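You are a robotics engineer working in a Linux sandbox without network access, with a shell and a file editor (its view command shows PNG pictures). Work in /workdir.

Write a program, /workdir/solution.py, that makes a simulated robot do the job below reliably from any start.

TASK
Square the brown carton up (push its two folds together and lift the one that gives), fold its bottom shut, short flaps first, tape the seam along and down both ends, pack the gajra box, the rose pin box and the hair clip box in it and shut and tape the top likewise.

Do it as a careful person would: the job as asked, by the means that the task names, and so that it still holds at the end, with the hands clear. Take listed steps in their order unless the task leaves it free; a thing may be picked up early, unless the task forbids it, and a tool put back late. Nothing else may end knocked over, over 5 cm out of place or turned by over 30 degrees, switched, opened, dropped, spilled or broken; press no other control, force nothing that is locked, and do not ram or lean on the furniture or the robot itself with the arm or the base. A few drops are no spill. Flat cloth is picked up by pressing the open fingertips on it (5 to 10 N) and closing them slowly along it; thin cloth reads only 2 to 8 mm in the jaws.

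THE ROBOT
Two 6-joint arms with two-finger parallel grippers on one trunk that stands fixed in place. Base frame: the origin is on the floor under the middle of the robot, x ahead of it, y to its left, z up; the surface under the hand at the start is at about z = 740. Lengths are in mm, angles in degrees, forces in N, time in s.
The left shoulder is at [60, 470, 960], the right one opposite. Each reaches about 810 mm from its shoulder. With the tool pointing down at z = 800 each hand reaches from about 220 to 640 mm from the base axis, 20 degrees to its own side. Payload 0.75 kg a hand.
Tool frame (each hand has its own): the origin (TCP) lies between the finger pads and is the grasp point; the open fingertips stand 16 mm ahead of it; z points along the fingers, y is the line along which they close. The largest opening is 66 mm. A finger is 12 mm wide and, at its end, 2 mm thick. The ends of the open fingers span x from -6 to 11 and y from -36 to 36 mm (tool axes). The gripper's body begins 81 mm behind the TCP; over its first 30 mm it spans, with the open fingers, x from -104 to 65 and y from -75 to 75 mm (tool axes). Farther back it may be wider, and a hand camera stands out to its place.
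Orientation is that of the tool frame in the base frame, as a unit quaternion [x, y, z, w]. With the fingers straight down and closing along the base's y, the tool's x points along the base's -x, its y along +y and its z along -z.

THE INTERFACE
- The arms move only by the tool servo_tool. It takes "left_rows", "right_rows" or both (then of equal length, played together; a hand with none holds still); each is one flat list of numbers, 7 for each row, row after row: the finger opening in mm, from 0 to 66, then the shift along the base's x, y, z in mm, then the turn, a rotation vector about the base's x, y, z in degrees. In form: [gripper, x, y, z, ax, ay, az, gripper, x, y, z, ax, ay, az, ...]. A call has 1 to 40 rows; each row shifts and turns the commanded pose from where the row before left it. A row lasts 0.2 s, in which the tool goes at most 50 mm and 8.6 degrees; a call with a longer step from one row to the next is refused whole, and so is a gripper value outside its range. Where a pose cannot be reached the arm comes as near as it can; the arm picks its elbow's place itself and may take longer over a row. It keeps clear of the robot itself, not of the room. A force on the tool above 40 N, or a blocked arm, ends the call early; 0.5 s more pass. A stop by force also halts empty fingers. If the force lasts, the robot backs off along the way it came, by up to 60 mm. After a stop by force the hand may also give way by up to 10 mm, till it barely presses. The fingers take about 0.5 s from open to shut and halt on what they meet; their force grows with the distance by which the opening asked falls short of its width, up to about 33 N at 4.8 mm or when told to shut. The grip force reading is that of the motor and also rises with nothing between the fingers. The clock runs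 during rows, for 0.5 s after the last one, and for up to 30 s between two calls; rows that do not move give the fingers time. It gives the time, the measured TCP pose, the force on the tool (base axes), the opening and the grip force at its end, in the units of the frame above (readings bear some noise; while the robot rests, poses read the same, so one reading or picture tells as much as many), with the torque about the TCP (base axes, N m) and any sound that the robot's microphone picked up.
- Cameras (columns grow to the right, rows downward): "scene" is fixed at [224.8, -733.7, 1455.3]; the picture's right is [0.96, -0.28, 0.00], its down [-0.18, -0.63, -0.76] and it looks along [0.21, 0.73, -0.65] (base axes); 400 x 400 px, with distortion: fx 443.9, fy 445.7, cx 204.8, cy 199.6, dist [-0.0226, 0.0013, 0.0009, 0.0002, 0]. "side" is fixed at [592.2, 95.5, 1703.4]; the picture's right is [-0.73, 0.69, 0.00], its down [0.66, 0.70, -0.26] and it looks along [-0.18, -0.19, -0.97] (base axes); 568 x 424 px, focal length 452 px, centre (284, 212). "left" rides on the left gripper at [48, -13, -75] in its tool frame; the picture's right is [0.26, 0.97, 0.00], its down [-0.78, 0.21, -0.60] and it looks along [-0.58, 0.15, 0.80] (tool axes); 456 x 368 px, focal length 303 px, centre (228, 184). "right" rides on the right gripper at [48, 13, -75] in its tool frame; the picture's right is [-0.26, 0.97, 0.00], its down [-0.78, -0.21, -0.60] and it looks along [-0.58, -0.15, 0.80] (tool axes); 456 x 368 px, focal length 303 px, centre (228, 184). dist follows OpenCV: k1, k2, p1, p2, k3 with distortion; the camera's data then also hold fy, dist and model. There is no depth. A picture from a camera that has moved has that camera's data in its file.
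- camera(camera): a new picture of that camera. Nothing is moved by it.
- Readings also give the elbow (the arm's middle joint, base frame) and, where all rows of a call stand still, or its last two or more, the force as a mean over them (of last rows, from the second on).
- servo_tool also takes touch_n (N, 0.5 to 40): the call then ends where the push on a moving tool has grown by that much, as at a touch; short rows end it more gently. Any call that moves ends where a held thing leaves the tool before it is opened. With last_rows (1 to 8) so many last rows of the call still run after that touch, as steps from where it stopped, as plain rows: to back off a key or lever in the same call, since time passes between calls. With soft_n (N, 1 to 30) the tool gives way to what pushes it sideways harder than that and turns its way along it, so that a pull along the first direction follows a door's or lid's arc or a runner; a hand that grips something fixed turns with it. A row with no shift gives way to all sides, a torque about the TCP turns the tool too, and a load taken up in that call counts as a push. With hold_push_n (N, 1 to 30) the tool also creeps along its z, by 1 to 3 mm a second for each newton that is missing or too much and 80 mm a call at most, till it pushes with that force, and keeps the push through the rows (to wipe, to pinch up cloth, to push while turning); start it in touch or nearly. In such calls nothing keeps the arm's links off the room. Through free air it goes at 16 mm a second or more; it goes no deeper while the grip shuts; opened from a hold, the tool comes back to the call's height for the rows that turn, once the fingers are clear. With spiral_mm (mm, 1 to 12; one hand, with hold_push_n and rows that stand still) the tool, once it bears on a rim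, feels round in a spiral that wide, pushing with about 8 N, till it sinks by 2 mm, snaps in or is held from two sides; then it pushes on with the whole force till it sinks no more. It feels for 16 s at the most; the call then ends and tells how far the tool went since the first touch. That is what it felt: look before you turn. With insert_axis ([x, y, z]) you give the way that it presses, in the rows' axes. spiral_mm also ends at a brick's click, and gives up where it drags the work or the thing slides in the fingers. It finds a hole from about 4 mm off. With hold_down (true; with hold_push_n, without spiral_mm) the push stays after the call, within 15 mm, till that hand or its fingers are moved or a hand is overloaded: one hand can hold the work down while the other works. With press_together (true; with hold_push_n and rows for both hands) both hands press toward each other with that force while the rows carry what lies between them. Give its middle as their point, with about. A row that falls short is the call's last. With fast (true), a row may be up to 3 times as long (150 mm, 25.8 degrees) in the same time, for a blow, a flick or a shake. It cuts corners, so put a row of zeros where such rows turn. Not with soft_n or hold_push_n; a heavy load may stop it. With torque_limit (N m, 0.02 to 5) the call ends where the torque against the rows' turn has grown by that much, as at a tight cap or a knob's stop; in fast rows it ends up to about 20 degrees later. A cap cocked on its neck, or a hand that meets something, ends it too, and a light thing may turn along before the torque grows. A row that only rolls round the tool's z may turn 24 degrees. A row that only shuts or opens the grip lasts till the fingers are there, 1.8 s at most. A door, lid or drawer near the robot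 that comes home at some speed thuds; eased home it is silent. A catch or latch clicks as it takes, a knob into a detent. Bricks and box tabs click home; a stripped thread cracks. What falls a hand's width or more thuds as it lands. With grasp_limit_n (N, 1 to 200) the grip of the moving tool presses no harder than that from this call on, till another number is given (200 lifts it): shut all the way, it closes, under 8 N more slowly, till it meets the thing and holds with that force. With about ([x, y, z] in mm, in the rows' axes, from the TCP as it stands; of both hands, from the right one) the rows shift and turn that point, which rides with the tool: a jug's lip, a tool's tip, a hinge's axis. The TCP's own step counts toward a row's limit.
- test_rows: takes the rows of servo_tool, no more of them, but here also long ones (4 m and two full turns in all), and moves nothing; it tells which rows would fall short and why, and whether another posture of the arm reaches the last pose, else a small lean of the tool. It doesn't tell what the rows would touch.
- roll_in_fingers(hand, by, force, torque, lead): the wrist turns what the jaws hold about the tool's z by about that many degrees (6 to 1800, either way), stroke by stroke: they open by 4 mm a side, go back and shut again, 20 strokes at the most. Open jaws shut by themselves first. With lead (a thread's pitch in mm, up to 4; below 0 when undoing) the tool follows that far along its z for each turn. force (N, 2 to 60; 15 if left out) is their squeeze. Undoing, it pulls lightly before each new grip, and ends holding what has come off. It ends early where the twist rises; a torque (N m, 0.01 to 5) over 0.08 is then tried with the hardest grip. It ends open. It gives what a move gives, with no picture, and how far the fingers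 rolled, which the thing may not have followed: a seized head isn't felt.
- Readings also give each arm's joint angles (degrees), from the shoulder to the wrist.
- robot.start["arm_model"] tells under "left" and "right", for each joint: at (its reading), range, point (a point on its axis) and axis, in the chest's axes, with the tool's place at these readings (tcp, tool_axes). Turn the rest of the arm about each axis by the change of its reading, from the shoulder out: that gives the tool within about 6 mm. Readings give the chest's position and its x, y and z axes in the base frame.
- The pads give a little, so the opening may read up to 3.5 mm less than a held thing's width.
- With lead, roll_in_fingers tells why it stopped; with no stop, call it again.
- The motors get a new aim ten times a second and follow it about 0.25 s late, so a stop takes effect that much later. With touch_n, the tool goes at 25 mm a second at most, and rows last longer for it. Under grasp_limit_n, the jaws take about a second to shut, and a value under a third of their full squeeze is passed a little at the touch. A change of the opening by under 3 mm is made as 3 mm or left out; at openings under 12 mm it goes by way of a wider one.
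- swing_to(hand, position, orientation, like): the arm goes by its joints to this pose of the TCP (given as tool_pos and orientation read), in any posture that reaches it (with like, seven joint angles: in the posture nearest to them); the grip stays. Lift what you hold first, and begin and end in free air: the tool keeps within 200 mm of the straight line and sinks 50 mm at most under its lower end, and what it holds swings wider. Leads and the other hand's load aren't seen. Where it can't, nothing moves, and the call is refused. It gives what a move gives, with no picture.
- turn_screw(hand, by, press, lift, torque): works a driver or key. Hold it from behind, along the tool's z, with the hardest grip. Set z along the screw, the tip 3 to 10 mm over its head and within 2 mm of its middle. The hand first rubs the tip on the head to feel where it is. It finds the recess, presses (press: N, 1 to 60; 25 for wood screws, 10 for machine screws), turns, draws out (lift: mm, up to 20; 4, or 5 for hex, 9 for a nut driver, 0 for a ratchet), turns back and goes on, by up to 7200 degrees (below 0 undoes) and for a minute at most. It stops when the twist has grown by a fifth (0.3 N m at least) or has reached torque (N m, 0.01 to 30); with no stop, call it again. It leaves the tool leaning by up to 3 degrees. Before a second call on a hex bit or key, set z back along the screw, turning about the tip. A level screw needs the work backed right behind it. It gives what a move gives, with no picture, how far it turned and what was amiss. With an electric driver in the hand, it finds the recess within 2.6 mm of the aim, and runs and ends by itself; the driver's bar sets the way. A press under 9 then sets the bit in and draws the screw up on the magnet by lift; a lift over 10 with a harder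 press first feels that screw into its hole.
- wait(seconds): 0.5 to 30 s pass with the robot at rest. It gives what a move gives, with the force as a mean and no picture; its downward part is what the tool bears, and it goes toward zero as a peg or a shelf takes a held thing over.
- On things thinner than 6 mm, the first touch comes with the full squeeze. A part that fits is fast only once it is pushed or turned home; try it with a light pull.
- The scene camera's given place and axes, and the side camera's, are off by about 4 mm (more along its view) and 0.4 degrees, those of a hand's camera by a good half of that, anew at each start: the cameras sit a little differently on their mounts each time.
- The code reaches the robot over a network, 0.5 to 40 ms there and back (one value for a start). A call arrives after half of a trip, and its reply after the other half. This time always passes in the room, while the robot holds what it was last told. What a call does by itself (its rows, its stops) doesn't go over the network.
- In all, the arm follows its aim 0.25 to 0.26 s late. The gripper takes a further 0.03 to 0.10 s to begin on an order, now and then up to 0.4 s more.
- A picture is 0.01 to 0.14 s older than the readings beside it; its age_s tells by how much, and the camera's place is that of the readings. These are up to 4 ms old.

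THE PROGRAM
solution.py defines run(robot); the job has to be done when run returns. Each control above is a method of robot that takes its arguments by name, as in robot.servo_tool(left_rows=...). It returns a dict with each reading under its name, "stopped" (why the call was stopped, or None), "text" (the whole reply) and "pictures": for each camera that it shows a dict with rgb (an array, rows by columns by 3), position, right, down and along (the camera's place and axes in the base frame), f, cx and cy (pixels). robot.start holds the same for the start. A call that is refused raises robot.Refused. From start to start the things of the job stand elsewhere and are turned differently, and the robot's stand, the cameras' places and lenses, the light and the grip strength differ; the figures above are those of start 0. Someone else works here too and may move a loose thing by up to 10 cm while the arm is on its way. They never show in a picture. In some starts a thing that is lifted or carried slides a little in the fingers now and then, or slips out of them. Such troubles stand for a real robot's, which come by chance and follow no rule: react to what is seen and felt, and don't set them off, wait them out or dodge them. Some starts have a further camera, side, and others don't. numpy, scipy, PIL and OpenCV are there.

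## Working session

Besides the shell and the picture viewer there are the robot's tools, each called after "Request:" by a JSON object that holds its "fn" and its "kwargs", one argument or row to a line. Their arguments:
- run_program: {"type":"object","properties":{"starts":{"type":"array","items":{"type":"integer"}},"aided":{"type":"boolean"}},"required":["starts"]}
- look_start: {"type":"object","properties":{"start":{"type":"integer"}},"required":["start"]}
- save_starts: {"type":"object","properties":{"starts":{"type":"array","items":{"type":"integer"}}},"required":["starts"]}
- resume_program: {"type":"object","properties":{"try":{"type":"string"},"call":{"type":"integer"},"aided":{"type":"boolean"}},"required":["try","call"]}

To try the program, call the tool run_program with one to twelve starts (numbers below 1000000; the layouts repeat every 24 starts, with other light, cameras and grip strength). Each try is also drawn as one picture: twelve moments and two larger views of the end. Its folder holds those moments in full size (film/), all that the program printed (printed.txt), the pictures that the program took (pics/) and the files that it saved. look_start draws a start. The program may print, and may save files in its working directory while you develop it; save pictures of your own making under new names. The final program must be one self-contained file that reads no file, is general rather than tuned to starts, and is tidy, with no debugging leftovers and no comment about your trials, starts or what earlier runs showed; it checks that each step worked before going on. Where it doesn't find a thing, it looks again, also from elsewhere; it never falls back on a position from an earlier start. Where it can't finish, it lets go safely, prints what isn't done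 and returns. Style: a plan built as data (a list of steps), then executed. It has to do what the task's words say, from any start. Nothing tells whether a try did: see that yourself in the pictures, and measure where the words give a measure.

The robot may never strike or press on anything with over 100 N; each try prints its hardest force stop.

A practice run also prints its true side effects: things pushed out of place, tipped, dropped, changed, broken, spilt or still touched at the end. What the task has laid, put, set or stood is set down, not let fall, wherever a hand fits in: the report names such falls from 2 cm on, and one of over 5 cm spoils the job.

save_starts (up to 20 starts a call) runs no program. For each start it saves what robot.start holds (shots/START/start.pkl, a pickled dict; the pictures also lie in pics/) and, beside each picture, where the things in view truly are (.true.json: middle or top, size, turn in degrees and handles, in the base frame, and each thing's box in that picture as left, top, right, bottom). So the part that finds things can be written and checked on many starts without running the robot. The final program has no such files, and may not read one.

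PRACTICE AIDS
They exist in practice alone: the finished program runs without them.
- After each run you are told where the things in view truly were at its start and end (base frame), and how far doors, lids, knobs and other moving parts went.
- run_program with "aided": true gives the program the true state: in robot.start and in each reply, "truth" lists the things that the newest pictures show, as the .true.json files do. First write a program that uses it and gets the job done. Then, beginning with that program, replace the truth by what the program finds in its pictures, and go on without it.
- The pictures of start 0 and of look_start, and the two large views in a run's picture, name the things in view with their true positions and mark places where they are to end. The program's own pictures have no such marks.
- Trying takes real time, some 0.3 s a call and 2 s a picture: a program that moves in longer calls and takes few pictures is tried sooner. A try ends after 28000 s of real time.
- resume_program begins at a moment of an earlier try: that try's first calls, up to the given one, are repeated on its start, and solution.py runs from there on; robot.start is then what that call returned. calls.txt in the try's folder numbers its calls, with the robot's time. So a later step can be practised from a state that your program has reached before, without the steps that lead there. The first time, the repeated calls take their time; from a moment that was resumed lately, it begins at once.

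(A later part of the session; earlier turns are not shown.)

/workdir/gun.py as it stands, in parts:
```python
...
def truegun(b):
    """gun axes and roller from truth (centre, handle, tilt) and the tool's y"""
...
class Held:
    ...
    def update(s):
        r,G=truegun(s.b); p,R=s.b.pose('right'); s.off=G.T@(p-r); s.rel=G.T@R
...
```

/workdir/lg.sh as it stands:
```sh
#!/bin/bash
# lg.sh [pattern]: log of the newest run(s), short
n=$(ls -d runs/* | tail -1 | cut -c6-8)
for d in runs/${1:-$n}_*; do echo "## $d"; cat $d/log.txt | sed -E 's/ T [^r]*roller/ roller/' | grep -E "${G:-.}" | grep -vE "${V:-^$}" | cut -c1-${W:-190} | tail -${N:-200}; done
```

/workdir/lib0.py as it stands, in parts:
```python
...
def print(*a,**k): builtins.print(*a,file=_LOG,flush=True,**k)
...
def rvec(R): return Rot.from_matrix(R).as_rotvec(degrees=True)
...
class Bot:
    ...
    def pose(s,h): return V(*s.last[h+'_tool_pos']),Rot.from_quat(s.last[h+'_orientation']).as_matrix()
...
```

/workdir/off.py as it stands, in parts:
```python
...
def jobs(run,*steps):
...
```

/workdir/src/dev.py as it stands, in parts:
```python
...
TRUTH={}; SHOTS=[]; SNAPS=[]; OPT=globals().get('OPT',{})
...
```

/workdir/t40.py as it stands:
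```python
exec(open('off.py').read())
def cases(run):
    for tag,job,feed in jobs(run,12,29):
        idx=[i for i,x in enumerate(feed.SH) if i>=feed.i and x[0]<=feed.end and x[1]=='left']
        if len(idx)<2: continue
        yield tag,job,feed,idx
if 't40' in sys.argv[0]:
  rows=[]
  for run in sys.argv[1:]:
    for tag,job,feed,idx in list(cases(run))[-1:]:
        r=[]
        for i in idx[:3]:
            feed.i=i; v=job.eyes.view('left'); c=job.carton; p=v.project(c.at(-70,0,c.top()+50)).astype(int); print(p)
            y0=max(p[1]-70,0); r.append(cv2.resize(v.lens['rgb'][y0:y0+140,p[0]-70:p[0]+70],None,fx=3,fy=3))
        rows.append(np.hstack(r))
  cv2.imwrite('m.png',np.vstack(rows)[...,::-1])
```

```bash
cd /workdir; cat src/eyes.py
```

```text
# ---------------------------------------------------------------- seeing

# hue of (log R/G, log G/B), how far it may stray either way, and the least saturation
COLOURS = {"carton": (56, 15, 0.22), "gajra box": (-25, 17, 0.2), "hair clip box": (84, 13, 0.35),
           "rose pin box": (152, 30, 0.16), "red": (5, 13, 0.5), "tape": (56, 16, 0.5)}
POSE = ("x", "y", "yaw")
PLATE = np.array([quad(vec(x, y, 830), X * 60, Y * 100) for x in (112, -8) for y in range(-600, 601, 200)])


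class View:
    """A picture with its camera."""

    def __init__(self, camera, picture, q=None):
        self.camera, self.lens, self.q = camera, picture, q
        self.place(np.zeros(6))
        self.log = np.log(cv2.GaussianBlur(picture["rgb"].astype(np.float32), (0, 0), 0.6) + 6)
        self.clear = np.ones(self.log.shape[:2], np.float32)
        self.white, self.doubt = np.zeros(3, np.float32), {}

    def place(self, mount, zero=None):
        """Corrects the camera's pose by a shift and a turn on its mount, and by its arm's zero errors."""
        axes = vec(*(self.lens[key] for key in ("right", "down", "along")))
        self.origin, self.axes = self.lens["position"] + mount[:3] @ axes, rmat(mount[3:]) @ axes
        if zero is not None:
            (read, A), (true, B) = (chain(self.camera, q)[:2] for q in (self.q, self.q + zero))
            self.origin, self.axes = true + B @ A.T @ (self.origin - read), self.axes @ A @ B.T

    def project(self, points):
        p = (points - self.origin) @ self.axes.T
        p = p[..., :2] / np.maximum(p[..., 2:], 8)
        r2 = np.minimum((p**2).sum(axis=-1, keepdims=True), 1)
        p = p * (1 + self.lens.get("dist", [0])[0] * r2)
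        return p * (self.lens["f"], self.lens.get("fy", self.lens["f"])) + (self.lens["cx"] - 0.5, self.lens["cy"] - 0.5)

    def sample(self, image, points):
        pixels = self.project(points).astype(np.float32)
        return cv2.remap(image, pixels[..., 0], pixels[..., 1], cv2.INTER_LINEAR)

    def outline(self, faces, corner=(0, 0), shape=None, zoom=1):
        """The mask of these faces in the picture, or in an enlarged window of it."""
        mask = np.zeros(shape or self.clear.shape, np.uint8)
        for face in np.rint(((self.project(faces) - corner + 0.5) * zoom - 0.5) * 16).astype(np.int32):
            cv2.fillConvexPoly(mask, face, 1, shift=4)
        return mask

    def hide(self, points, radius):
        """Leaves out what balls round these points cover."""
        for pixel, depth in zip(self.project(points), (points - self.origin) @ self.axes[2]):
            if depth > radius:
                cv2.circle(self.clear, tuple(pixel.astype(int).tolist()), int(self.lens["f"] * radius / depth + 1), 0, -1)

    def hide_arm(self, hand, q, opening):
        tip, R, places, _ = chain(hand, q)
        for a, b, radius in ((places[0] - Z * 110, places[0], 70), (places[0], places[2], 60),
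                             (places[2], places[3], 45), (places[3], tip - R[:, 2] * 110, 42)):
            self.hide(np.linspace(a, b, 10), radius)
        points = tip + hand_points(opening) @ R.T
        self.hide(points[:30], 12)
        self.hide(points[30:], 24)

    def evidence(self, colour):
        """For each pixel, from 1 where it has this colour to -1 where it has not; 0 where it tells nothing."""
        hue, stray, least = COLOURS[colour]
        r, g, b = np.moveaxis(self.log - self.white, 2, 0)
        along, across = (r - g) * cos(hue) + (g - b) * sin(hue), (g - b) * cos(hue) - (r - g) * sin(hue)
        bright = r if colour == "red" else (r + g + b) / 3 * (colour in BOXES)
        least = least * np.clip(1 - 2 * bright, 0.5, 1)
        match = np.minimum((along - least) / (0.5 * least), (along * sin(stray) + 0.03 - np.abs(across)) / 0.05)
        glare = ((self.log.max(axis=2) > np.log(250)) | (bright > 0.3)) & (match < 0)
        known = self.clear * ~glare * ~self.doubt.get(colour, np.False_)
        return (np.clip(match, -1, 1) * known).astype(np.float32)

    def rim(self, thing, reach):
        """Points on a thing's outline, in its own axes, with the outline's normal and the pixel where its colour ends."""
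        corners, evidence = thing.corners(), self.evidence(thing.colour())
        depths, pixels = (corners - self.origin) @ self.axes[2], self.project(corners)
        if depths.min() < 30:
            return []
        hull, found = cv2.convexHull(pixels.astype(np.float32), returnPoints=False)[:, 0], []
        span = int(reach * self.lens["f"] / depths.mean()) + 5
        for i, j in zip(hull, np.roll(hull, -1)):
            count = min(int(np.linalg.norm(pixels[j] - pixels[i]) / 7), 14)
            for point in np.linspace(corners[i], corners[j], 2 * count + 1)[1::2]:
                normal = unit(pixels[j] - pixels[i])[::-1] * (1, -1)
                line = np.float32(self.project(point) + np.arange(-span, span, 0.25)[:, None] * normal)
                values = cv2.remap(evidence, line[None, :, 0], line[None, :, 1], cv2.INTER_LINEAR)[0]
                drop = np.convolve(values, np.arange(-14, 15).clip(-1, 1) / 28, "valid")
                if drop.max() > 0.7:
                    found.append(((point - thing.at()) @ rot(Z, thing.yaw), normal, line[14 + drop.argmax()]))
        return [np.array(column) for column in zip(*found)]


class Match:
    """Scores poses of a thing by how much of its colours they cover in some views."""

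    def __init__(self, views, thing, reach):
        self.windows = []
        for view in views:
            scale = view.lens["f"] / np.linalg.norm(thing.at() - view.origin)
            pixels, size = view.project(thing.corners()), view.clear.shape[::-1]
            low = np.clip(pixels.min(axis=0) - reach * scale, 0, size).astype(int)
            high = np.clip(pixels.max(axis=0) + reach * scale, 0, size).astype(int)
            if (high - low).min() > 3:
                zoom, part = int(np.clip(350 // (high - low).max(), 1, 4)), np.s_[low[1]:high[1], low[0]:high[0]]
                evidence = {colour: cv2.resize(view.evidence(colour)[part], None, fx=zoom, fy=zoom) / (zoom * scale)**2
                            for colour, _ in thing.patches(view.origin) if colour}
                self.windows.append((view, low, tuple((high - low)[::-1] * zoom), zoom, evidence))

    def score(self, thing, measure=lambda values: values):
        total = 0.0
        for view, *window, evidence in self.windows:
            hidden = 0
            for colour, faces in thing.patches(view.origin):
                mask = view.outline(faces, *window)
                total += float(measure(evidence[colour][mask > hidden]).sum()) if colour else 0
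                hidden = hidden | mask
        return total

    def share(self, thing):
        """The share of the thing's visible area that has its colour, and that area in mm²."""
        area = self.score(thing, np.abs)
        return 0.5 + 0.5 * self.score(thing) / (area + 1), area

    def climb(self, thing, step, least=0.4, keys=POSE, pull=0.1):
        """The best pose nearby; what the views leave open stays as it was."""
        def value(shift):
            moved = replace(thing, **{key: getattr(thing, key) + d for key, d in zip(keys, shift)})
            return self.score(moved) - pull * shift @ shift, moved

        shift = np.zeros(len(keys))
        best, found = value(shift)
        while step >= least:
            before = best
            for move in np.concatenate([np.eye(len(keys)), -np.eye(len(keys))]) * step:
                score, moved = value(shift + move)
                if score > best:
                    best, found, shift = score, moved, shift + move
            step /= 1 if best > before else 2
        return found


def floor_grid(yaw, along, across, z=TABLE):
    return az(yaw) * along[:, None, None] + az(yaw + 90) * across[None, :, None] + Z * z


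class Eyes:
    """Finds the things in the cameras' pictures."""

    def __init__(self, rig):
        self.rig = rig
        self.fixed = [name for name in ("side", "scene") if name in rig.robot.start["pictures"]]
        self.white, self.brown, self.decoys = {}, {}, np.zeros((0, 4, 3))
        self.mount = {name: np.zeros(6) for name in (*HANDS, *self.fixed)}
        self.first = [self.view(hand, rig.robot.start["pictures"].get(hand)) for hand in HANDS]

    def view(self, camera, picture=None):
        picture = picture or self.rig.robot.camera(camera=camera)["pictures"][camera]
        view = View(camera, picture, self.rig.read_angles(camera) if camera in HANDS else None)
        view.place(self.mount[camera], self.rig.zero.get(camera))
        for hand in HANDS:
            if camera != hand:
                view.hide_arm(hand, self.rig.angles(hand), self.rig.width(hand))
        view.clear[view.outline(PLATE) > 0] = 0
        if camera not in self.white:
            grid = floor_grid(0, np.arange(260, 620, 6), np.arange(-520, 160, 6))
            colours = view.sample(view.log, grid)[view.sample(view.clear, grid) > 0.9]
            grey = colours[(np.ptp(colours, axis=1) < 0.3) & (colours.mean(axis=1) > np.log(85))]
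            self.white[camera] = np.median(grey, axis=0) if len(grey) > 30 else np.full(3, 5, np.float32)
        view.white = self.white[camera]
        self.distrust(view)
        if camera in HANDS:
            brightest, grey = view.log.max(axis=2), np.ptp(view.log - view.white, axis=2) < 0.45
            view.clear[brightest < view.log.mean() - np.where(grey, 0.3, 0.8)] = 0
        return view

    def distrust(self, view):
        """Marks where a view shows other things in the colours that are looked for."""
        view.doubt = dict.fromkeys((*BOXES, "tape"), view.outline(self.decoys) > 0)
        view.doubt["carton"] = self.brown.get(view.camera, np.False_)

    def set_decoys(self, views, *faces):
        self.decoys = np.concatenate(faces)
        for view in views:
            self.distrust(view)

    def views(self):
        return [self.view(camera) for camera in self.fixed]

    def find_leaflet(self, views):
        """Finds the pattern of its paper, which is brighter than the table."""
        along, across, up = np.arange(470, 760, 3.0), np.arange(-620, 280, 8.0), np.arange(-30, 296, 12.0)
        blank = np.float32(Leaflet.is_blank(np.arange(-30, 31) * 8, up[:, None]))
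        papers = [np.clip(((view.log - view.white).min(axis=2) - 0.14) / 0.08, -1, 1) * view.clear for view in views]
        found = []
        for yaw in range(-12, 13, 2):
            grid, slope = floor_grid(yaw, along, across), Leaflet(0, 0, yaw).axes()[:, 2]
            score = sum(cv2.matchTemplate(view.sample(paper, grid + slope * height), row[None], cv2.TM_CCORR)
                        for height, row in zip(up, blank - blank.mean()) for view, paper in zip(views, papers))
            i, j = np.unravel_index(score.argmax(), score.shape)
            found.append((score.max(), *grid[i, j + 30, :2], yaw))
        return Leaflet(*max(found)[1:])

    def find_edge(self, views, yaw, along, across, things, faint=0):
        """How far toward yaw the table's top goes or, with only faint edges in sight, how far it can be seen."""
        grid, strength, seen = floor_grid(yaw, along, across), 0, 0
        bare = np.all([block.distance(grid) > 22 for thing in things for block in thing.blocks()], axis=0)
        for view in views:
            layers = np.dstack([view.log, view.clear * (np.ptp(view.log - view.white, axis=2) < 0.35)])
            near, far = (np.mean([view.sample(layers, grid + az(yaw) * d * side) for d in (3, 8, 13)], axis=0)
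                         for side in (-1, 1))
            step, known = (far - near)[..., :3], (near[..., 3] > 0.9) & (far[..., 3] > 0.6)
            step = np.dstack([np.clip(step.mean(axis=2), -0.2, 0.2), 4 * np.clip(np.diff(step, axis=2), -0.05, 0.05)])
            strength = strength + np.linalg.norm(cv2.blur(step * (known & bare)[..., None], (15, 1)), axis=2).sum(axis=1)
            seen = seen + known.mean(axis=1)
        strength = np.maximum(strength - np.median(strength), 0)
        if strength.max() < faint:
            return along[seen >= 0.2 * seen.max()][-1]
        first = np.argmax(strength > 0.7 * strength.max())
        return along[first + np.argmax(strength[first:first + 5])]

    def search(self, views, things, region, keys=POSE):
        """The best of these shapes anywhere in a region of the table, or None."""
        xs, ys = np.arange(*region[0], 6.0), np.arange(*region[1], 6.0)
        size = things[0].corners()
        grid = floor_grid(0, xs, ys, size[:, 2].mean())
        seen = sum(view.sample(np.maximum(view.evidence(things[0].colour()), 0), grid) for view in views)
        seen = cv2.GaussianBlur(seen, (0, 0), size[:, :2].std(axis=0).mean() / 10)
        i, j = np.unravel_index(seen.argmax(), seen.shape)
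        starts = [replace(thing, x=xs[i] + thing.x, y=ys[j] + thing.y) for thing in things]
        match = Match(views, starts[0], 110)
        found = max((match.climb(start, 16, 4, keys, pull=0) for start in starts), key=match.score)
        found = self.refine(views, found, keys)
        for view in views if len(views) > 1 else ():
            found = found or self.search([view], things, region, keys)
        return found

    def refine(self, views, thing, keys=POSE, step=4):
        """The pose near the given one, or None where the thing is not seen there."""
        match = Match(views, thing, 25 + 6 * step)
        found = match.climb(thing, step, keys=keys)
        share, area = match.share(found)
        return found if share > 0.55 and area > 1200 else None

    def find_gun(self, views, rolls):
        """The gun with any of these rolls, on the right half of the table or else on the left."""
        guesses = [Gun(*-Gun(0, 0, yaw, roll).point(*reddest, 0)[:2], yaw, roll)
                   for yaw, roll, reddest in product(range(-150, 181, 30), rolls, ((35, 8), (-80, -18)))]
        for region, least in (((-690, -280), 0.75), ((-760, -230), 0.65), ((-230, 300), 0.75)):
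            found = self.search(views, guesses, ((200, 760), region))
            share, area = Match(views, found, 10).share(found) if found else (0, 0)
            if share > least and area > 4000:
                return found

    def has_moved(self, thing):
        match = Match(self.views(), thing, 100)
        share, area = match.share(thing)
        return area > 1200 and (share < 0.5 or match.climb(thing, 8, 2, pull=2).apart(thing) > 15)

    def out_of_view(self, hand):
        """A resting pose in which the arm hides little of the table."""
        grid, options = floor_grid(0, np.arange(250, 620, 20), np.arange(-600, 250, 20), 780), []
        for waist in (-40, -20, 0, 20):
            q = vec(waist, -22, 112, 0, 90, 0)
            views = [View(camera, self.rig.robot.start["pictures"][camera]) for camera in self.fixed]
            for view in views:
                view.hide_arm(hand, q, 66)
            options.append((sum(view.sample(view.clear, grid).mean() for view in views) - abs(waist - 10) / 4000, waist, q))
        return Way(*chain(hand, max(options)[2])[:2], 66)

    def calibrate(self, views, things):
        """Finds the errors of the arms' joints and of the cameras' mounts from outlines seen from many sides.
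        The things' poses, and how far blur moves each one's outline, are found along with them."""
        spread = np.concatenate([(1.3, 0.7, 0.7, 3.5, 2.5, 3)] * 2 + [(1.5, 1.5, 2, 0.2, 0.2, 0.2)] * 2
                                + [(3, 3, 5, 0.3, 0.3, 0.3)] * len(self.fixed) + [(12, 12, 5, 1)] * len(things))

        def arrange(x):
            zeros, mounts, shifts = np.split(x, (12, len(x) - 4 * len(things)))
            zeros, mounts = dict(zip(HANDS, zeros.reshape(-1, 6))), dict(zip(self.mount, mounts.reshape(-1, 6)))
            for view in views:
                view.place(mounts[view.camera], zeros.get(view.camera))
            return zeros, mounts, [(replace(thing, x=thing.x + dx, y=thing.y + dy, yaw=thing.yaw + turn), blur)
                                   for thing, (dx, dy, turn, blur) in zip(things, shifts.reshape(-1, 4))]

        def misses(x, rims):
            frames, parts = [(thing.at(), rot(Z, -thing.yaw), blur) for thing, blur in arrange(x)[2]], [4 * x / spread]
            for view, i, points, normals, pixels in rims:
                origin, axes, blur = frames[i]
                parts.append(np.sum((view.project(origin + points @ axes) - pixels) * normals, axis=1) + blur)
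            return np.concatenate(parts)

        def loss(z):
            """Outlying points count less; the expected spread counts in full."""
            soft = np.where(np.arange(len(z)) < len(spread), 0, z) + 1
            return np.array([2 * z / (1 + soft**0.5), soft**-0.5, np.where(soft > 1, -0.5 * soft**-1.5, 0)])

        x = np.zeros(len(spread))
        for reach in (45, 20, 10, 5):
            rims = [(view, i, *rim) for i, (thing, _) in enumerate(arrange(x)[2]) for view in views
                    if (rim := view.rim(thing, reach))]
            x = least_squares(misses, x, args=(rims,), loss=loss, f_scale=reach / 4, x_scale=spread, max_nfev=8).x
        zeros, self.mount, _ = arrange(x)
        for hand in HANDS:
            self.rig.set_zero(hand, zeros[hand])

    def learn_background(self, views, carton):
        """Notes what else has the carton's colour."""
        for view in views:
            brown = np.uint8(view.evidence("carton") > 0)
            brown[cv2.dilate(view.outline(carton.faces()), np.ones((9, 9))) > 0] = 0
            self.brown[view.camera] = cv2.dilate(brown, np.ones((3, 3))) > 0

    def close_look(self, hand, thing):
        """Where a thing is as the hand's own camera sees it; None if it is no longer there."""
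        seen = self.refine([self.view(hand)], thing)
        return seen if seen and seen.apart(thing) < 25 else None

    def sight_along(self, carton):
        """Finds the dark line of the seam in the camera of the left hand, which holds the carton's near end.
        Returns a function that finds the gun's nose in that camera, measured from the seam."""
        empty = self.view("left")
        empty.doubt = {}
        dark = np.clip(cv2.morphologyEx(empty.log.mean(axis=2), cv2.MORPH_BLACKHAT, np.ones((11, 11))), 0.04, 0.3)
        asides = np.array(list(product(np.arange(-20, 20.1, 0.5), repeat=2)))
        ends = vec(carton.at(95, 0, carton.top()), carton.at(-70, 0, carton.top())) + asides[..., None] * az(carton.yaw + 90)
        score = empty.sample(dark, np.linspace(ends[:, 0], ends[:, 1], 60, axis=1)).mean(axis=1)
        far = asides[np.argmax(score - np.abs(asides).sum(axis=1) / 400), 1]
        near = np.ones((5, 5))
        brown = cv2.dilate(np.uint8(empty.evidence("tape") > 0), near) > 0

        def find(nose):
            view = self.view("left")
            log = view.log - np.median(view.log - empty.log, axis=(0, 1))
            changed = np.maximum(cv2.erode(empty.log, near) - log, log - cv2.dilate(empty.log, near)).max(axis=2) > 0.2
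            view.clear[changed], view.doubt = 1, {}
            sheen = (np.abs(log - empty.log).max(axis=2) > 0.3) & (view.evidence("tape") < 0)
            view.origin, view.doubt = view.origin - az(carton.yaw + 90) * far, {"tape": brown & ~changed | sheen}
            match = Match([view], nose, 130)
            found = max((match.climb(replace(nose, aside=aside, swing=aside / 3.3), 8, keys=("aside", "z", "swing"))
                         for aside in range(-75, 76, 25)), key=match.score)
            share, area = match.share(found)
            return found if share > 0.7 and area > 500 else None
        return find
```

```bash
cd /workdir; cat v.sh tr.sh lv.sh; for s in 31 34 37 38 39 41 43; do echo "--- $s"; grep -E "!!|Trying|STOPPED|SHORT|HEARD|margin|moved" runs/117_start$s/log.txt | grep -v "HEARD snap$" | cut -c1-150 | head -20; done
```

```text
#!/bin/bash
# v.sh run start step lines
sed -n "/^== $3 /,\$p" runs/$1_start$2/log.txt | grep -v -E "margin|gun red|^Trying|^  carton|${V:-XXXX}" | sed -E 's/ F\[[^]]*\]//g; s/ lag[0-9]+//g; s/\.([ ]|\])/\1/g; s/^ +\[[0-9]+\|[0-9]+\]//; s/(nose.*) [0-9]+,-?[0-9]+,[0-9]+ sh.* roller/\1 /; s/ rel\[[^]]*\]//; s/; the commanded.*//; s/ f90,90,90,90//' | cut -c1-170 | head -$4
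#!/bin/bash
# tr.sh NNN [B] [M]: context of the first M troubles of each start of a run
for d in $(ls -d runs/$1_* | sort -V); do echo "## $d $(grep -c TROUBLE $d/log.txt) troubles; $(tail -2 $d/log.txt | cut -c1-60 | tr '\n' ' ')"; sed -E 's/ T [^r]*roller/ roller/; s/\.([ ]|\])/\1/g; s/ lag[0-9]+//g' $d/log.txt | grep -m${3:-1} -B${2:-5} -A2 TROUBLE | cut -c1-${W:-170}; done
#!/bin/bash
./lg.sh $1 | sed -E 's/ F\[[^]]*\]//g; s/ lag[0-9]+//g; s/\.([ ]|\])/\1/g; s/^ +\[[0-9]+\|[0-9]+\]//'
--- 31
   HEARD thud
   STOPPED stopped (right hand): the held thing left the tool; the commanded pose is now the measured one
!! TROUBLE ['tack_seam:1845', 'take_gun:1726', 'swing:316']
Trying to shut and tape the bottom: stopped (right hand): the held thing left the tool.
   margin right [ 412. -312. 1173.] [ 25. -34. 141.   4. -15.  -4.] -> [ 25. -35. 136.   7.  -8.  -7.] -4
   STOPPED stopped in row 9 (right hand): the held thing left the tool; the commanded pose is now the measured one
!! TROUBLE ['carry_gun:1710', 'go:1038', 'glide:1029', 'must:1024']
Trying to shut and tape the bottom: stopped in row 9 (right hand): the held thing left the tool.
   HEARD snap rip
   margin right [ 510.  -54. 1124.] [ 81.  -7. 119.  45. -22. -64.] -> [ 29.  18.  81.  77.  43. -86.] -7
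  moved? Carton share 0.74 area 45006 d 6
  moved? Carton share 0.68 area 44777 d 2
  moved? Carton share 0.76 area 75085 d 2
  moved? Carton share 0.74 area 31130 d 2
   HEARD snap rip
   HEARD rip snap rip
   HEARD snap rip snap
--- 34
   HEARD snap rip
  moved? Carton share 0.78 area 74671 d 5
  moved? Carton share 0.78 area 99181 d 0
   HEARD snap rip
   HEARD snap rip
--- 37
   HEARD snap rip
  moved? Carton share 0.74 area 61433 d 4
  moved? Carton share 0.76 area 59252 d 2
!! TROUBLE ['tack_seam:1849', 'aim_gun:1765']
Trying to shut and tape the top: the gun's roller does not get over the seam.
   HEARD snap rip
   HEARD rip snap rip
--- 38
!! TROUBLE ['tape_seam:1864', 'until_taped:1839']
Trying to shut and tape the bottom: the tape does not stick to the near wall.
   STOPPED stopped in row 12 (right hand): the held thing left the tool; the commanded pose is now the measured one
  moved? Carton share 0.77 area 64651 d 0
  moved? Carton share 0.75 area 75704 d 0
  moved? Carton share 0.77 area 38219 d 3
   HEARD snap rip
--- 39
!! TROUBLE ['tack_seam:1849', 'aim_gun:1765']
Trying to shut and tape the bottom: the gun's roller does not get over the seam.
   HEARD snap rip
   margin right [ 519.  -59. 1128.] [ 80.  -5. 117.  44. -23. -63.] -> [ 29.  17.  82.  80.  40. -89.] -6
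   margin right [ 344.    6. 1150.] [ 25.  27.  81. -92. -47.  90.] -> [ 55.  -1. 103. -99. -11.  81.] -1
   margin right [  92.   83. 1066.] [ 55.  -1. 103. -99. -11.  81.] -> [ 103.   17.  110. -122.   59.   78.] -1
   HEARD snap rip
--- 41
!! TROUBLE ['tape_seam:1864', 'until_taped:1839']
Trying to shut and tape the bottom: the tape does not stick to the near wall.
  moved? Carton share 0.77 area 69019 d 0
  moved? Carton share 0.70 area 77247 d 2
   HEARD snap rip
   HEARD snap rip
--- 43
!! TROUBLE ['tack_seam:1849', 'aim_gun:1765']
Trying to shut and tape the bottom: the gun's roller does not get over the seam.
   HEARD snap rip
   margin right [ 528.  -52. 1128.] [ 77.  -7. 119.  29. -19. -50.] -> [ 28.  21.  76.  77.  45. -87.] -3
   HEARD snap rip
   HEARD rip snap rip
   HEARD rip snap rip
```

```bash
cd /workdir; for s in 38 41; do echo "--- $s"; ./v.sh 117 $s 11 48; done
```

```text
--- 38
== 11 shut_long_flaps  [358|138] T 374,-160,154 sh88 f78,0,76,1
== 12 tack_seam  [436|173] L[271 -3 907] e[-3 1 1] g65 T 355,-24,162 sh90 f90,89,90,90
  nose 14,2 sw7 [-64 -13 48] lean14 sw-4 tw-1 in[-183 34 -18]
  nose -2,-1 sw2 [-63 5 32] lean15 sw2 tw-2 in[-183 33 -18]
  roll_top -8 0 rips 5 g22
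== 13 tape_seam  [509|212] L[365 30 910] e[-1 1 5] g50 R[543 -61 1132] e[4 -3 1] g22 T 352,-20,162 sh90 roller[-144 16 48] lean-5 sw4 tw-2 in[-182 34 -15]
   HEARD snap
  roll_top -42 0 rips 1 g22
   HEARD snap
  roll_top -42 12 rips 8 g22
   HEARD snap
  roll_top 0 12 rips 2 g22
  roll_wall -1 12 rips False g22
   HEARD snap
  roll_top 0 24 rips 1 g22
  roll_wall -1 24 rips False g22
   HEARD snap
   HEARD snap
  roll_wall -1 0 rips 2 g22
  roll_top 0 0 rips 1 g21
  roll_wall 1 0 rips False g21
   HEARD snap
  roll_top 0 12 rips 2 g21
  roll_wall 1 12 rips False g21
   HEARD snap
  roll_top 0 -12 rips 0 g20
  roll_wall 1 -12 rips False g20
  roll_top 0 27 rips 0 g19
  roll_wall 1 27 rips False g19
  roll_top 0 -27 rips 0 g19
  roll_wall 1 -27 rips False g19
!! TROUBLE ['tape_seam:1864', 'until_taped:1839']
 L[365 30 910] e[-1 1 5] g50 R[416 4 1208] e[3 -2 -2] g19 T 354,-21,162 sh90 roller[-16 17 32] lean-0 sw1 tw-1 in[-271 35 -30]
   STOPPED stopped in row 12 (right hand): the held thing left the tool
The right hand did not get clear: stopped in row 12 (right hand): the held thing left the tool.
== 10 fetch_gun  [882|414] T 354,-21,162 sh90 roller[-170 -81 -150] lean9 sw41 tw80 in[-417 33 70]
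== 11 shut_long_flaps  [917|427] T 354,-21,162 sh90
== 12 tack_seam  [950|440] L[270 -5 907] e[-6 -3 1] g66 T 354,-17,162 sh90
  nose 20,2 sw6 [-64 -16 47] lean15 sw-4 tw-2 in[-185 33 -18]
  nose 2,0 sw2 [-61 3 33] lean14 sw2 tw-3 in[-183 33 -17]
== 13 tape_seam  [1009|467] L[364 34 910] e[-1 1 5] g50 R[544 -53 1146] e[3 -3 3] g22 T 352,-16,162 sh90 roller[-144 10 61] lean-5 sw2 tw-3 in[-184 34 -16]
   HEARD snap
  roll_wall 1 0 rips 2 g24
== 14 end_taping  [1043|486] L[364 34 910] e[-1 1 5] g50 R[334 -12 1153] e[2 -1 0] g24 T 352,-16,162 sh90 roller[34 -1 52] lean5 sw6 tw-1 in[-193 33 -19]
== 15 push_aside  [1077|500] T 352,-16,162 sh90
== 16 turn_over  [1106|507] T 330,-95,170 sh90
== 17 open_flap  [1151|521] T 363,-97,175 sh90 f-0,-0,0,1
== 18 hand_over gajra [1196|539] T 374,-232,164 sh90 f-0,0,0,-65
--- 41
== 11 shut_long_flaps  [367|135] T 409,-155,149 sh87 f78,0,77,0
== 12 tack_seam  [448|170] L[344 5 909] e[-3 -3 3] g66 T 420,-24,154 sh90
  nose 18,1 sw7 [-62 -17 47] lean14 sw-3 tw-2 in[-187 35 -25]
  nose 2,2 sw2 [-63 1 35] lean14 sw2 tw-1 in[-186 34 -25]
  roll_top -8 0 rips 5 g22
== 13 tape_seam  [523|209] L[443 24 912] e[0 1 7] g50 R[606 -93 1135] e[3 -4 0] g22 T 418,-23,154 sh90 roller[-147 7 46] lean-6 sw4 tw-2 in[-186 36 -25]
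  roll_top -42 0 rips 7 g22
   HEARD snap
   HEARD snap
  roll_wall -1 0 rips 2 g22
  roll_top 0 0 rips 0 g22
  roll_wall 1 0 rips False g22
  roll_top 0 12 rips 1 g21
  roll_wall 1 12 rips False g21
   HEARD snap
  roll_top 0 -12 rips 0 g21
  roll_wall 1 -12 rips False g21
  roll_top 0 27 rips 0 g20
  roll_wall 1 27 rips False g20
  roll_top 0 -27 rips 0 g20
  roll_wall 1 -27 rips False g20
!! TROUBLE ['tape_seam:1864', 'until_taped:1839']
 L[443 24 912] e[0 1 7] g50 R[488 -5 1170] e[2 1 -9] g20 T 417,-21,154 sh90 roller[-18 21 27] lean-1 sw2 tw1 in[-238 36 -32]
== 10 fetch_gun  [814|357] T 417,-21,154 sh90
== 11 shut_long_flaps  [814|359] T 417,-21,154 sh90
== 12 tack_seam  [850|372] L[340 7 909] e[-7 -1 3] g66 T 419,-18,154 sh90
  nose 22,2 sw11 [-64 -23 49] lean15 sw-5 tw-1 in[-185 35 -24]
  nose 0,2 sw1 [-65 -3 33] lean15 sw1 tw-2 in[-186 35 -24]
== 13 tape_seam  [913|399] L[440 27 912] e[-1 -1 7] g50 R[604 -89 1144] e[2 -4 1] g22 T 418,-19,154 sh90 roller[-146 -0 57] lean-6 sw2 tw-1 in[-186 35 -24]
   HEARD snap
  roll_wall 1 0 rips 2 g24
== 14 end_taping  [946|418] L[440 27 912] e[-1 -1 7] g50 R[407 -12 1152] e[4 -3 -3] g24 T 417,-18,154 sh90 roller[23 -3 49] lean7 sw6 tw-2 in[-193 35 -25]
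== 15 push_aside  [988|433] T 416,-17,154 sh90
== 16 turn_over  [1018|440] T 393,-101,174 sh90
== 17 open_flap  [1062|453] T 402,-100,178 sh90 f0,-0,-0,1
== 18 hand_over gajra [1118|473] T 419,-235,163 sh90 f0,0,-0,-66
== 19 pack gajra -1 [1146|489] T 419,-235,163 sh90 f0,0,-0,-66
== 20 hand_over hair  [1184|506] T 419,-235,163 sh90 f0,0,-0,-66
== 21 pack hair  1 [1210|522] T 419,-235,163 sh90 f0,0,-0,-66
== 22 hand_over rose  [1251|540] T 419,-235,163 sh90 f0,0,-0,-66
== 23 pack rose  0 [1278|556] T 419,-235,163 sh90 f0,0,-0,-66
  moved? Carton share 0.77 area 69019 d 0
== 24 fold_short_flap near [1317|574] T 419,-235,163 sh90 f0,0,-0,-66
  moved? Carton share 0.70 area 77247 d 2
== 25 fold_short_flap far [1344|586] T 411,-233,163 sh90 f73,0,-0,-66
== 26 raise_flap  [1372|598] T 418,-235,162 sh90 f73,0,74,-66
== 27 fetch_gun  [1428|617] T 419,-25,156 sh90 f73,-0,74,-10
== 28 shut_long_flaps  [1428|619] T 419,-25,156 sh90 f73,-0,74,-10
```

```bash
cd /workdir; cat src/shapes.py
```

```text
# ---------------------------------------------------------------- the things

BOXES = {"gajra box": vec(125, 52, 36), "hair clip box": vec(85, 50, 34), "rose pin box": vec(105, 45, 30)}
CARD = 3.5
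LENGTH, WIDTH, FLAP = 200.0, 140.0, 70.0
GUN_WEIGHT, ROLLER = Z * 3.3, 12.0
SIDES, SHORT = ("near", "right", "far", "left"), ("near", "far")
SIGNS = np.array([(1, 1), (1, -1), (-1, -1), (-1, 1)])


def quad(middle, a, b):
    return middle + SIGNS[:, :1] * a + SIGNS[:, 1:] * b


class Block:
    """A solid cuboid."""

    def __init__(self, centre, R, size):
        self.centre, self.R, self.half = np.asarray(centre, float), R, np.asarray(size, float) / 2

    def distance(self, points):
        beyond = np.abs((points - self.centre) @ self.R) - self.half
        return np.linalg.norm(np.maximum(beyond, 0), axis=-1) + np.minimum(beyond.max(axis=-1), 0)

    def faces(self):
        a = (self.R * self.half).T
        return np.array([quad(self.centre + s * a[i], a[i - 1], a[i - 2]) for i in range(3) for s in (1, -1)])


@dataclass
class Thing:
    """Something whose middle is at x, y and whose long side has the azimuth yaw."""
    x: float
    y: float
    yaw: float

    def at(self, along=0, across=0, z=TABLE):
        return vec(self.x, self.y, z) + az(self.yaw) * along + az(self.yaw + 90) * across

    def block(self, along, across, low, size):
        return Block(self.at(along, across, low + size[2] / 2), rot(Z, self.yaw), size)

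    def faces(self):
        return np.concatenate([block.faces() for block in self.blocks()])

    def colour(self):
        return {Gun: "red", Nose: "tape", Carton: "carton"}.get(type(self)) or self.name

    def patches(self, eye):
        """Its colours with their faces, as seen from a place; each hides the later ones."""
        return [(self.colour(), self.faces())]

    def corners(self):
        return self.faces().reshape(-1, 3)

    def apart(self, other):
        """Roughly how far, in mm, this pose is from another."""
        return np.hypot(self.x - other.x, self.y - other.y) + abs(wrap(self.yaw - other.yaw, 180))


@dataclass
class Box(Thing):
    name: str
    size: np.ndarray
    foot: float = TABLE

    def blocks(self):
        return [self.block(0, 0, self.foot, self.size)]


@dataclass
class Gun(Thing):
    """The tape gun, its nose toward yaw. Roll is 0 where it lies hub up, 90 standing on the tape and 180 hub down."""
    roll: int = 0

    def axes(self):
        return rot(Z, self.yaw) @ rot(Y, {0: 0, 90: -21, 180: -4}[self.roll]) @ rot(X, -self.roll)

    def point(self, *local):
        return self.at(z=TABLE + 29 + 20 * sin(self.roll)) + vec(*local) @ self.axes().T

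    def apart(self, other):
        return np.hypot(self.x - other.x, self.y - other.y) + abs(wrap(self.yaw - other.yaw)) + abs(self.roll - other.roll)

    def blocks(self):
        parts = (((-89, -18, 0), (128, 22, 36)), ((35, 8.5, 0), (104, 104, 58)), ((115, -35, 0), (76, 56, 56)))
        return [Block(self.point(*centre), self.axes(), size) for centre, size in parts]

    def patches(self, eye):
        side = np.sign((eye - self.point(0, 0, 0)) @ self.axes()[:, 2])
        ring, axle = np.array([az(a) for a in range(0, 390, 30)]), vec(35, 8.5, 2)
        disc = np.array([[ring[0], *ring[i:i + 3]] for i in range(0, 12, 2)])
        band = np.array([[a + Z, b + Z, b - Z, a - Z] for a, b in zip(ring, ring[1:])])
        hub, roll = axle + disc * 38 + Z * 25 * side, axle + np.r_[band, disc + Z * side] * (54, 54, 24)
        plate = [(None, self.point([(-45, -40, -27), (-45, 8, -27), (55, 28, -27), (155, -58, -27)]))]
        return plate * int(side < 0) + [("red", np.r_[self.blocks()[0].faces(), self.point(*hub)]), ("tape", self.point(*roll))]


@dataclass
class Nose(Thing):
    """The taped nose of the hanging gun. It travels toward yaw and the handle leans that way. The roller lies aside
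    to the left of x, y, z, and the nose is swung to the left."""
    z: float
    lean: float
    aside: float = 0.0
    swing: float = 0.0

    def axes(self):
        return gun_axes(az(self.yaw), self.lean) @ rot(Y, -self.swing)

    def faces(self):
        rim = np.array([vec(-100, 5, 0)] + [az(a) * 12.5 for a in range(-85, 96, 30)] + [vec(-100, 15, 0)])
        band = np.array([[a + Z * 24, b + Z * 24, b - Z * 24, a - Z * 24] for a, b in zip(rim, rim[1:])])
        return self.at(0, self.aside, self.z) + band @ self.axes().T


class Leaflet(Thing):
    """The leaning sheet, given by the middle of its foot, with yaw pointing to its back."""

    def axes(self):
        return rot(Z, self.yaw) @ rot(Y, 36)

    def blocks(self):
        return [Block(self.at() + self.axes() @ vec(60, 0, 164), self.axes(), (120, 420, 328))]

    @staticmethod
    def is_blank(across, up):
        """Whether the sheet shows bare paper at these places, and none of its eight drawings."""
        drawn = (np.abs(np.abs(np.abs(across) - 102) - 51) < 40) & (np.abs(np.abs(up - 126) - 62) < 32)
        return (np.abs(across) < 210) & (up > 0) & ~drawn


@dataclass
class Carton(Thing):
    """The carton: lying, standing bottom up on its top flaps, or upright. Shear is the angle between its walls.
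    Standing, its yaw points to the robot, and the last four tell how far the upper flaps are folded in."""
    stance: str = "lying"
    shear: float = 2.0
    near: float = 0.0
    right: float = 0.0
    far: float = 0.0
    left: float = 0.0

    def is_open(self):
        return self.stance != "lying" or self.shear > 35

    def frame(self):
        """Its middle, and the directions of the long walls, the short walls and the tube."""
        e = az(self.yaw)
        if self.stance == "lying":
            n, z = Z, TABLE + CARD + WIDTH / 2 * sin(self.shear)
        else:
            n, z = np.cross(Z, e), TABLE + (116 if self.stance == "bottom up" else 52.5)
        return vec(self.x, self.y, z), e, e * cos(self.shear) + n * sin(self.shear), np.cross(e, n)

    def hinge(self, side, end=1):
        """The middle of a flap's crease and the outward normal of its wall."""
        middle, e, s, k = self.frame()
        sign = 1 if side in ("near", "right") else -1
        if side in SHORT:
            return middle + e * sign * LENGTH / 2 + k * end * 42, np.cross(s, k) * sign
        return middle + s * sign * WIDTH / 2 + k * end * 45.5, np.cross(k, e) * sign

    def top(self):
        """The height of the shut long flaps."""
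        return self.hinge("left")[0][2] + CARD

    def faces(self):
        k, faces = self.frame()[3], []
        for side in SIDES:
            (upper, out), lower = self.hinge(side), self.hinge(side, -1)[0]
            along = np.cross(k, out) * (WIDTH if side in SHORT else LENGTH) / 2
            faces.append(quad((upper + lower) / 2 + out * CARD, along * 1.03, (upper - lower) / 2))
            for end, crease, angle in ((1, upper, getattr(self, side)), (-1, lower, 90 * (self.stance == "upright"))):
                up, face = k * end * cos(angle) - out * sin(angle), out * cos(angle) + k * end * sin(angle)
                faces.append(quad(crease + up * FLAP / 2 + face * CARD * 0.7, along, up * FLAP / 2))
        return np.array(faces)

    def corners(self):
        if self.shear > 5:
            return super().corners()
        profile = ((-170, 0), (30, 0), (170, 5), (170, 12), (-30, 12), (-170, 7))
        return np.array([self.at(along, across, TABLE + z) for along, z in profile for across in (-116, 116)])

    def blocks(self):
        R = rot(Z, self.yaw)
        corners = self.corners() @ R
        low, high = corners.min(axis=0), corners.max(axis=0)
        return [Block(R @ (low + high) / 2, R, high - low)]


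def hand_points(opening):
    """Points on the outside of a gripper, from the fingertips in the tool's axes."""
    points = [(x, side * (opening / 2 + 2 + 0.31 * d), -d) for d in (0, 15, 30, 48, 65)
              for x in (-6 - 0.34 * d, 0, 6 + 0.43 * d) for side in (1, -1)]
    points += [(x, y, -d) for d in (88, 111) for x in (-33, 0, 33) for y in (-75, -38, 0, 38, 75)]
    points += [(65, y, -d) for d in (81, 111) for y in (-25, 0, 25)]
    points += [(x, y, -d) for d in (111, 151) for x in (-55, -108) for y in (-22, 22)]
    points += [(x, y, -d) for d in (165, 216) for x, y in 28 * SIGNS]
    return np.array(points)


def arm_blocks(hand, q):
    """A gripper's fingers, body and cameras, its wrist and its forearm."""
    tip, R, places, axes = chain(hand, q)
    parts = (((3, 0, -45), (50, 60, 70)), ((0, 0, -100), (66, 150, 26)), ((50, 0, -96), (32, 50, 32)),
             ((-80, 0, -131), (56, 46, 42)), ((0, 0, -175), (60, 60, 130)))
    along = unit(places[3] - places[2])
    return [Block(tip + R @ centre, R, size) for centre, size in parts] + [
        Block((places[2] + places[3]) / 2, tool(along, axes[4]), (60, 70, FOREARM + 40))]
```

```bash
cd /workdir; cat off.py; cat t41.py; cat b.py; head -5 runs/117_start41/calls.txt; ls runs/117_start41
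```

```text
"""offline replay of a run's pictures: jobs(run,step) yields (job, feed)"""
import pickle,sys,glob,json,zlib,os,builtins
from PIL import Image
exec(''.join(open(f'/workdir/src/{f}.py').read() for f in('head','core','shapes','eyes','moves','job','main')))
_d=open('/workdir/src/dev.py').read(); TRUTH={}
exec(_d[_d.index('def true_carton'):_d.index('def status')]); exec(_d[_d.index('def flat'):_d.index('def run(')])
np.set_printoptions(precision=0,suppress=True,linewidth=200)
class Feed:
    Refused=KeyError
    def __init__(s,d):
        s.SN,s.SH=pickle.load(open(d+'/data.pkl','rb')); fs=sorted((f for f in glob.glob(d+'/pics/*.png')),key=lambda f:int(os.path.basename(f).split('_')[0]))
        cams=[c for _,c,_,_ in s.SH]; names=[f.split('_')[-1][:-4] for f in fs]
        k=[i for i in range(len(fs)) if names[i:i+len(cams)]==cams][-1]; s.fs=fs[k:k+len(cams)]; s.i=0
    def seek(s,n): s.i=[i for i,x in enumerate(s.SH) if x[0]>n][0]
    def camera(s,camera):
        while s.SH[s.i][1]!=camera: s.i+=1
        s.n,_,r,T=s.SH[s.i]; f=s.file=s.fs[s.i]; s.i+=1; s.job.rig.reading=r; TRUTH.clear(); TRUTH.update(T)
        p=json.load(open(f[:-3]+'json')); p['rgb']=np.array(Image.open(f).convert('RGB')); return {'pictures':{camera:p}}
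def jobs(run,*steps):
    for d in sorted(glob.glob(f'/workdir/runs/{run}'+'*'*('start' not in run)),key=lambda d:(d.split('_start')[0],int(d.split('start')[1]))):
        feed=Feed(d)
        for j,(i,t,n,st) in enumerate(feed.SN):
            if i in steps:
                job=unflat(pickle.loads(zlib.decompress(st))[0]); job.eyes.rig=job.rig; upgrade(job); job.rig.robot=feed; feed.job=job
                feed.end=feed.SN[j+1][2] if j+1<len(feed.SN) else 1e9
                try: feed.seek(n)
                except IndexError: continue
                yield f"{d.split('/')[-1].replace('start','')}/{i}",job,feed
exec(open('t40.py').read())
_sh=Match.share; L=[]
def share(s,t): r=_sh(s,t); L.append(r); return r
Match.share=share; E=[]
for tag,job,feed,idx in cases(sys.argv[1]):
    feed.i=idx[0]; c=job.carton; find=job.eyes.sight_along(c); o=[]
    for k,i in enumerate(idx[1:3]):
        feed.i=i; ex=Nose(*c.at(-70)[:2],c.yaw,c.top()+(32 if k else 45),15); n=find(ex)
        T=true_carton(c); r,G,_=truegun(job.rig.pose('right')[1]); r=r-T.at(z=T.top()); sw=np.degrees(np.arcsin(G[:,0]@np.cross(az(T.yaw),Z)))
        if n: e=(n.aside+r@az(T.yaw-90),n.z-c.top()-r[2],n.swing+sw); E.append(e+L[-1])
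        if not n or max(abs(e[0]),abs(e[1]),abs(e[2]))>6 or L[-1][0]<.85: o.append(f'{vec(*e) if n else None} {L[-1][0]:.2f} {L[-1][1]:.0f}')
    if o: print(tag,*o)
E=np.array(E); np.set_printoptions(precision=2); print(len(E),E.mean(0),E.std(0),E.min(0))
#!/usr/bin/env python3
"""b.py [RUN[_startN] STEP] [k=v ...]: build the dev solution.py (resuming at a plan step)"""
import sys,pickle,glob
pos=[a for a in sys.argv[1:] if '=' not in a]; OPT={k:eval(v) for k,v in(a.split('=') for a in sys.argv[1:] if '=' in a)}
OPT['states']={}
for r,step in zip(pos[::2],pos[1::2]):
    pass; d=glob.glob(f'runs/{int(r.split("_")[0]):03d}_'+('start'+r.split('_')[1] if '_' in r else '*'))[0]
    i,t,n,st=[s for s in pickle.load(open(d+'/data.pkl','rb'))[0] if s[0]==int(step.split('.')[0])][int((step+'.0').split('.')[1])]
    calls=[l.split() for l in open(d+'/calls.txt') if l[0].isdigit()]; c=[int(l[0]) for l in calls if abs(float(l[1])-t)<.06 and l[3] in('servo_tool','swing_to')][-1]
    OPT['states'][t]=dict(first=i+((i>=10)+(i>=26))*(int(r.split('_')[0])<108),state=st,call=c); print('try',d[5:],'call',c)
src=''.join(open(f'src/{f}.py').read() for f in('head','core','shapes','eyes','moves','job','main'))+f'\nOPT={OPT!r}\n'+open('src/dev.py').read()+(open(f"x{OPT['x']}.py").read() if 'x' in OPT else '')
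open('solution.py','w').write(src); compile(src,'solution.py','exec')
1 2.4 s servo_tool
2 6.3 s servo_tool
3 6.4 s camera
4 6.4 s camera
5 17.5 s servo_tool
calls.txt
data.pkl
film
film.png
log.txt
pics
printed.txt
solution.py
```

```bash
cd /workdir; cat > t42.py <<'E'
exec(open('off.py').read())
for tag,job,feed in jobs(sys.argv[1],13,30):
    o=[f"hold{job.gun_hold.tip} g{job.gun_hold.grip:.1f}"]
    i=feed.i
    while i<len(feed.SH) and feed.SH[i][0]<=feed.end:
        n,cam,r,T=feed.SH[i]; i+=1
        if cam!='left': continue
        job.rig.reading=r; TRUTH.clear(); TRUTH.update(T)
        p,R=job.rig.pose('right'); ro,G,G0=truegun(R)
        o.append(f"{(p-ro)@G}{rvec(G.T@G0)}g{r['right_grip_width']:.1f}")
    print(tag,' '.join(o).replace('. ',' ').replace('.]',']').replace('  ',' ').replace('  ',' ').replace('[ ','['))
E
python3 t42.py 117
```

```text
117_30/13 hold[-176 34 -15] g21.8 [-181 36 -20][1 -12 1]g21.8 [-180 37 -23][2 -7 0]g21.8 [-188 36 -22][1 -10 1]g21.8 [-194 35 -24][1 -15 4]g21.8 [-203 35 -26][1 -14 5]g20.9 [-213 35 -27][1 -11 2]g19.4
117_30/13 hold[-179 33 -17] g21.8 [-180 36 -20][-0 -14 1]g21.8 [-180 36 -20][-0 -14 1]g21.8 [-181 37 -23][0 -17 0]g21.8
117_31/13 hold[-178 33 -16] g21.8 [-177 32 -24][0 -16 0]g21.8 [-181 29 -26][-0 -17 0]g21.8 [-184 31 -27][1 -22 -0]g21.8
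117_31/30 hold[-179 32 -17] g21.8 [-187 31 -24][-0 6 1]g21.8 [-190 29 -25][-1 7 -0]g21.8 [-197 29 -25][-2 2 -0]g21.8
117_34/13 hold[-180 29 -20] g21.8 [-180 35 -22][-0 -2 1]g21.8 [-183 33 -23][-0 -2 -0]g21.8 [-188 34 -23][0 -5 -0]g21.8
117_34/30 hold[-173 31 -20] g21.8 [-180 35 -21][-0 0 1]g21.8 [-181 33 -23][-0 1 0]g21.8 [-182 35 -23][0 -3 -0]g21.8
117_35/13 hold[-185 30 -18] g21.8 [-184 28 16][0 15 1]g21.8 [-189 27 16][1 17 0]g21.8
117_35/13 hold[-179 27 -21] g21.8 [-178 28 -22][-0 -1 1]g21.8 [-178 28 -22][-0 -1 1]g21.8 [-183 28 -23][-0 -4 0]g22.0
117_36/13 hold[-179 31 -17] g21.9 [-178 33 -18][-0 -19 0]g21.9 [-181 34 -21][0 -20 0]g21.9
117_37/13 hold[-187 31 -18] g21.6 [-190 37 -31][-0 8 1]g21.6 [-188 33 -25][-3 10 -1]g21.6 [-196 34 -29][-2 2 -1]g21.0
117_37/30 hold[-190 30 -17] g21.0 [-196 37 -33][-1 13 0]g21.0 [-194 32 -27][-5 11 -2]g20.6 [-198 34 -30][-3 10 -1]g19.9
117_38/13 hold[-174 29 -20] g21.8 [-182 34 -15][1 -8 0]g21.8 [-185 33 -21][1 -2 1]g21.8 [-192 34 -18][1 -7 1]g21.8 [-200 34 -19][1 -9 1]g21.8 [-213 33 -22][-0 -11 0]g21.8 [-222 34 -24][-1 -8 1]g21.1 [-232 34 -25][-2 -8 2]g20.7 [-245 34 -26][0 -7 2]g19.9 [-260 33 -29][-1 -6 2]g19.1
117_38/13 hold[-186 30 -18] g21.8 [-184 34 -16][0 -3 0]g21.8 [-184 34 -16][0 -3 0]g21.8
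117_38/30 hold[-169 32 -17] g21.8 [-179 33 -16][-0 -16 1]g21.8 [-181 32 -21][0 -10 1]g21.8 [-185 34 -20][2 -16 0]g21.8
117_39/13 hold[-184 33 -17] g21.8 [-183 32 -29][1 -16 0]g21.8 [-183 30 -26][-1 -16 1]g21.8 [-184 31 -28][1 -18 -2]g21.8
117_39/30 hold[-179 29 -19] g21.8 [-184 32 -28][1 -2 -0]g21.8 [-184 30 -25][-1 1 -0]g21.8 [-184 31 -27][1 -6 -1]g21.8
117_40/13 hold[-192 36 -18] g19.4 [-190 31 -35][-0 -6 0]g19.4 [-191 31 -29][-3 -4 -0]g19.2 [-191 31 -32][-0 -4 -1]g19.0
117_41/13 hold[-178 32 -19] g21.8 [-186 36 -25][1 -6 1]g21.8 [-187 35 -25][0 0 1]g21.8 [-192 35 -25][-0 -7 0]g21.8 [-202 35 -26][-0 -9 1]g21.8 [-212 36 -28][-0 -4 1]g21.0 [-219 36 -29][-1 -5 1]g20.7 [-228 36 -31][-1 -4 1]g19.6
117_41/13 hold[-187 32 -19] g21.8 [-186 35 -24][-0 -3 1]g21.8 [-186 35 -24][-0 -3 1]g21.8
117_41/30 hold[-169 32 -19] g21.8 [-185 35 -24][1 -7 0]g21.8 [-185 35 -23][-1 -0 1]g21.8 [-190 35 -24][1 -7 -0]g21.8
117_43/13 hold[-185 31 -19] g21.7 [-184 37 -29][-0 -16 -0]g21.7 [-181 37 -27][-1 -16 -0]g21.7 [-183 37 -27][-0 -17 -1]g21.7
117_43/30 hold[-179 35 -18] g21.7 [-184 37 -30][-1 -15 -0]g21.7 [-182 37 -27][-0 -14 -0]g21.7 [-184 37 -28][0 -20 -2]g21.7
```

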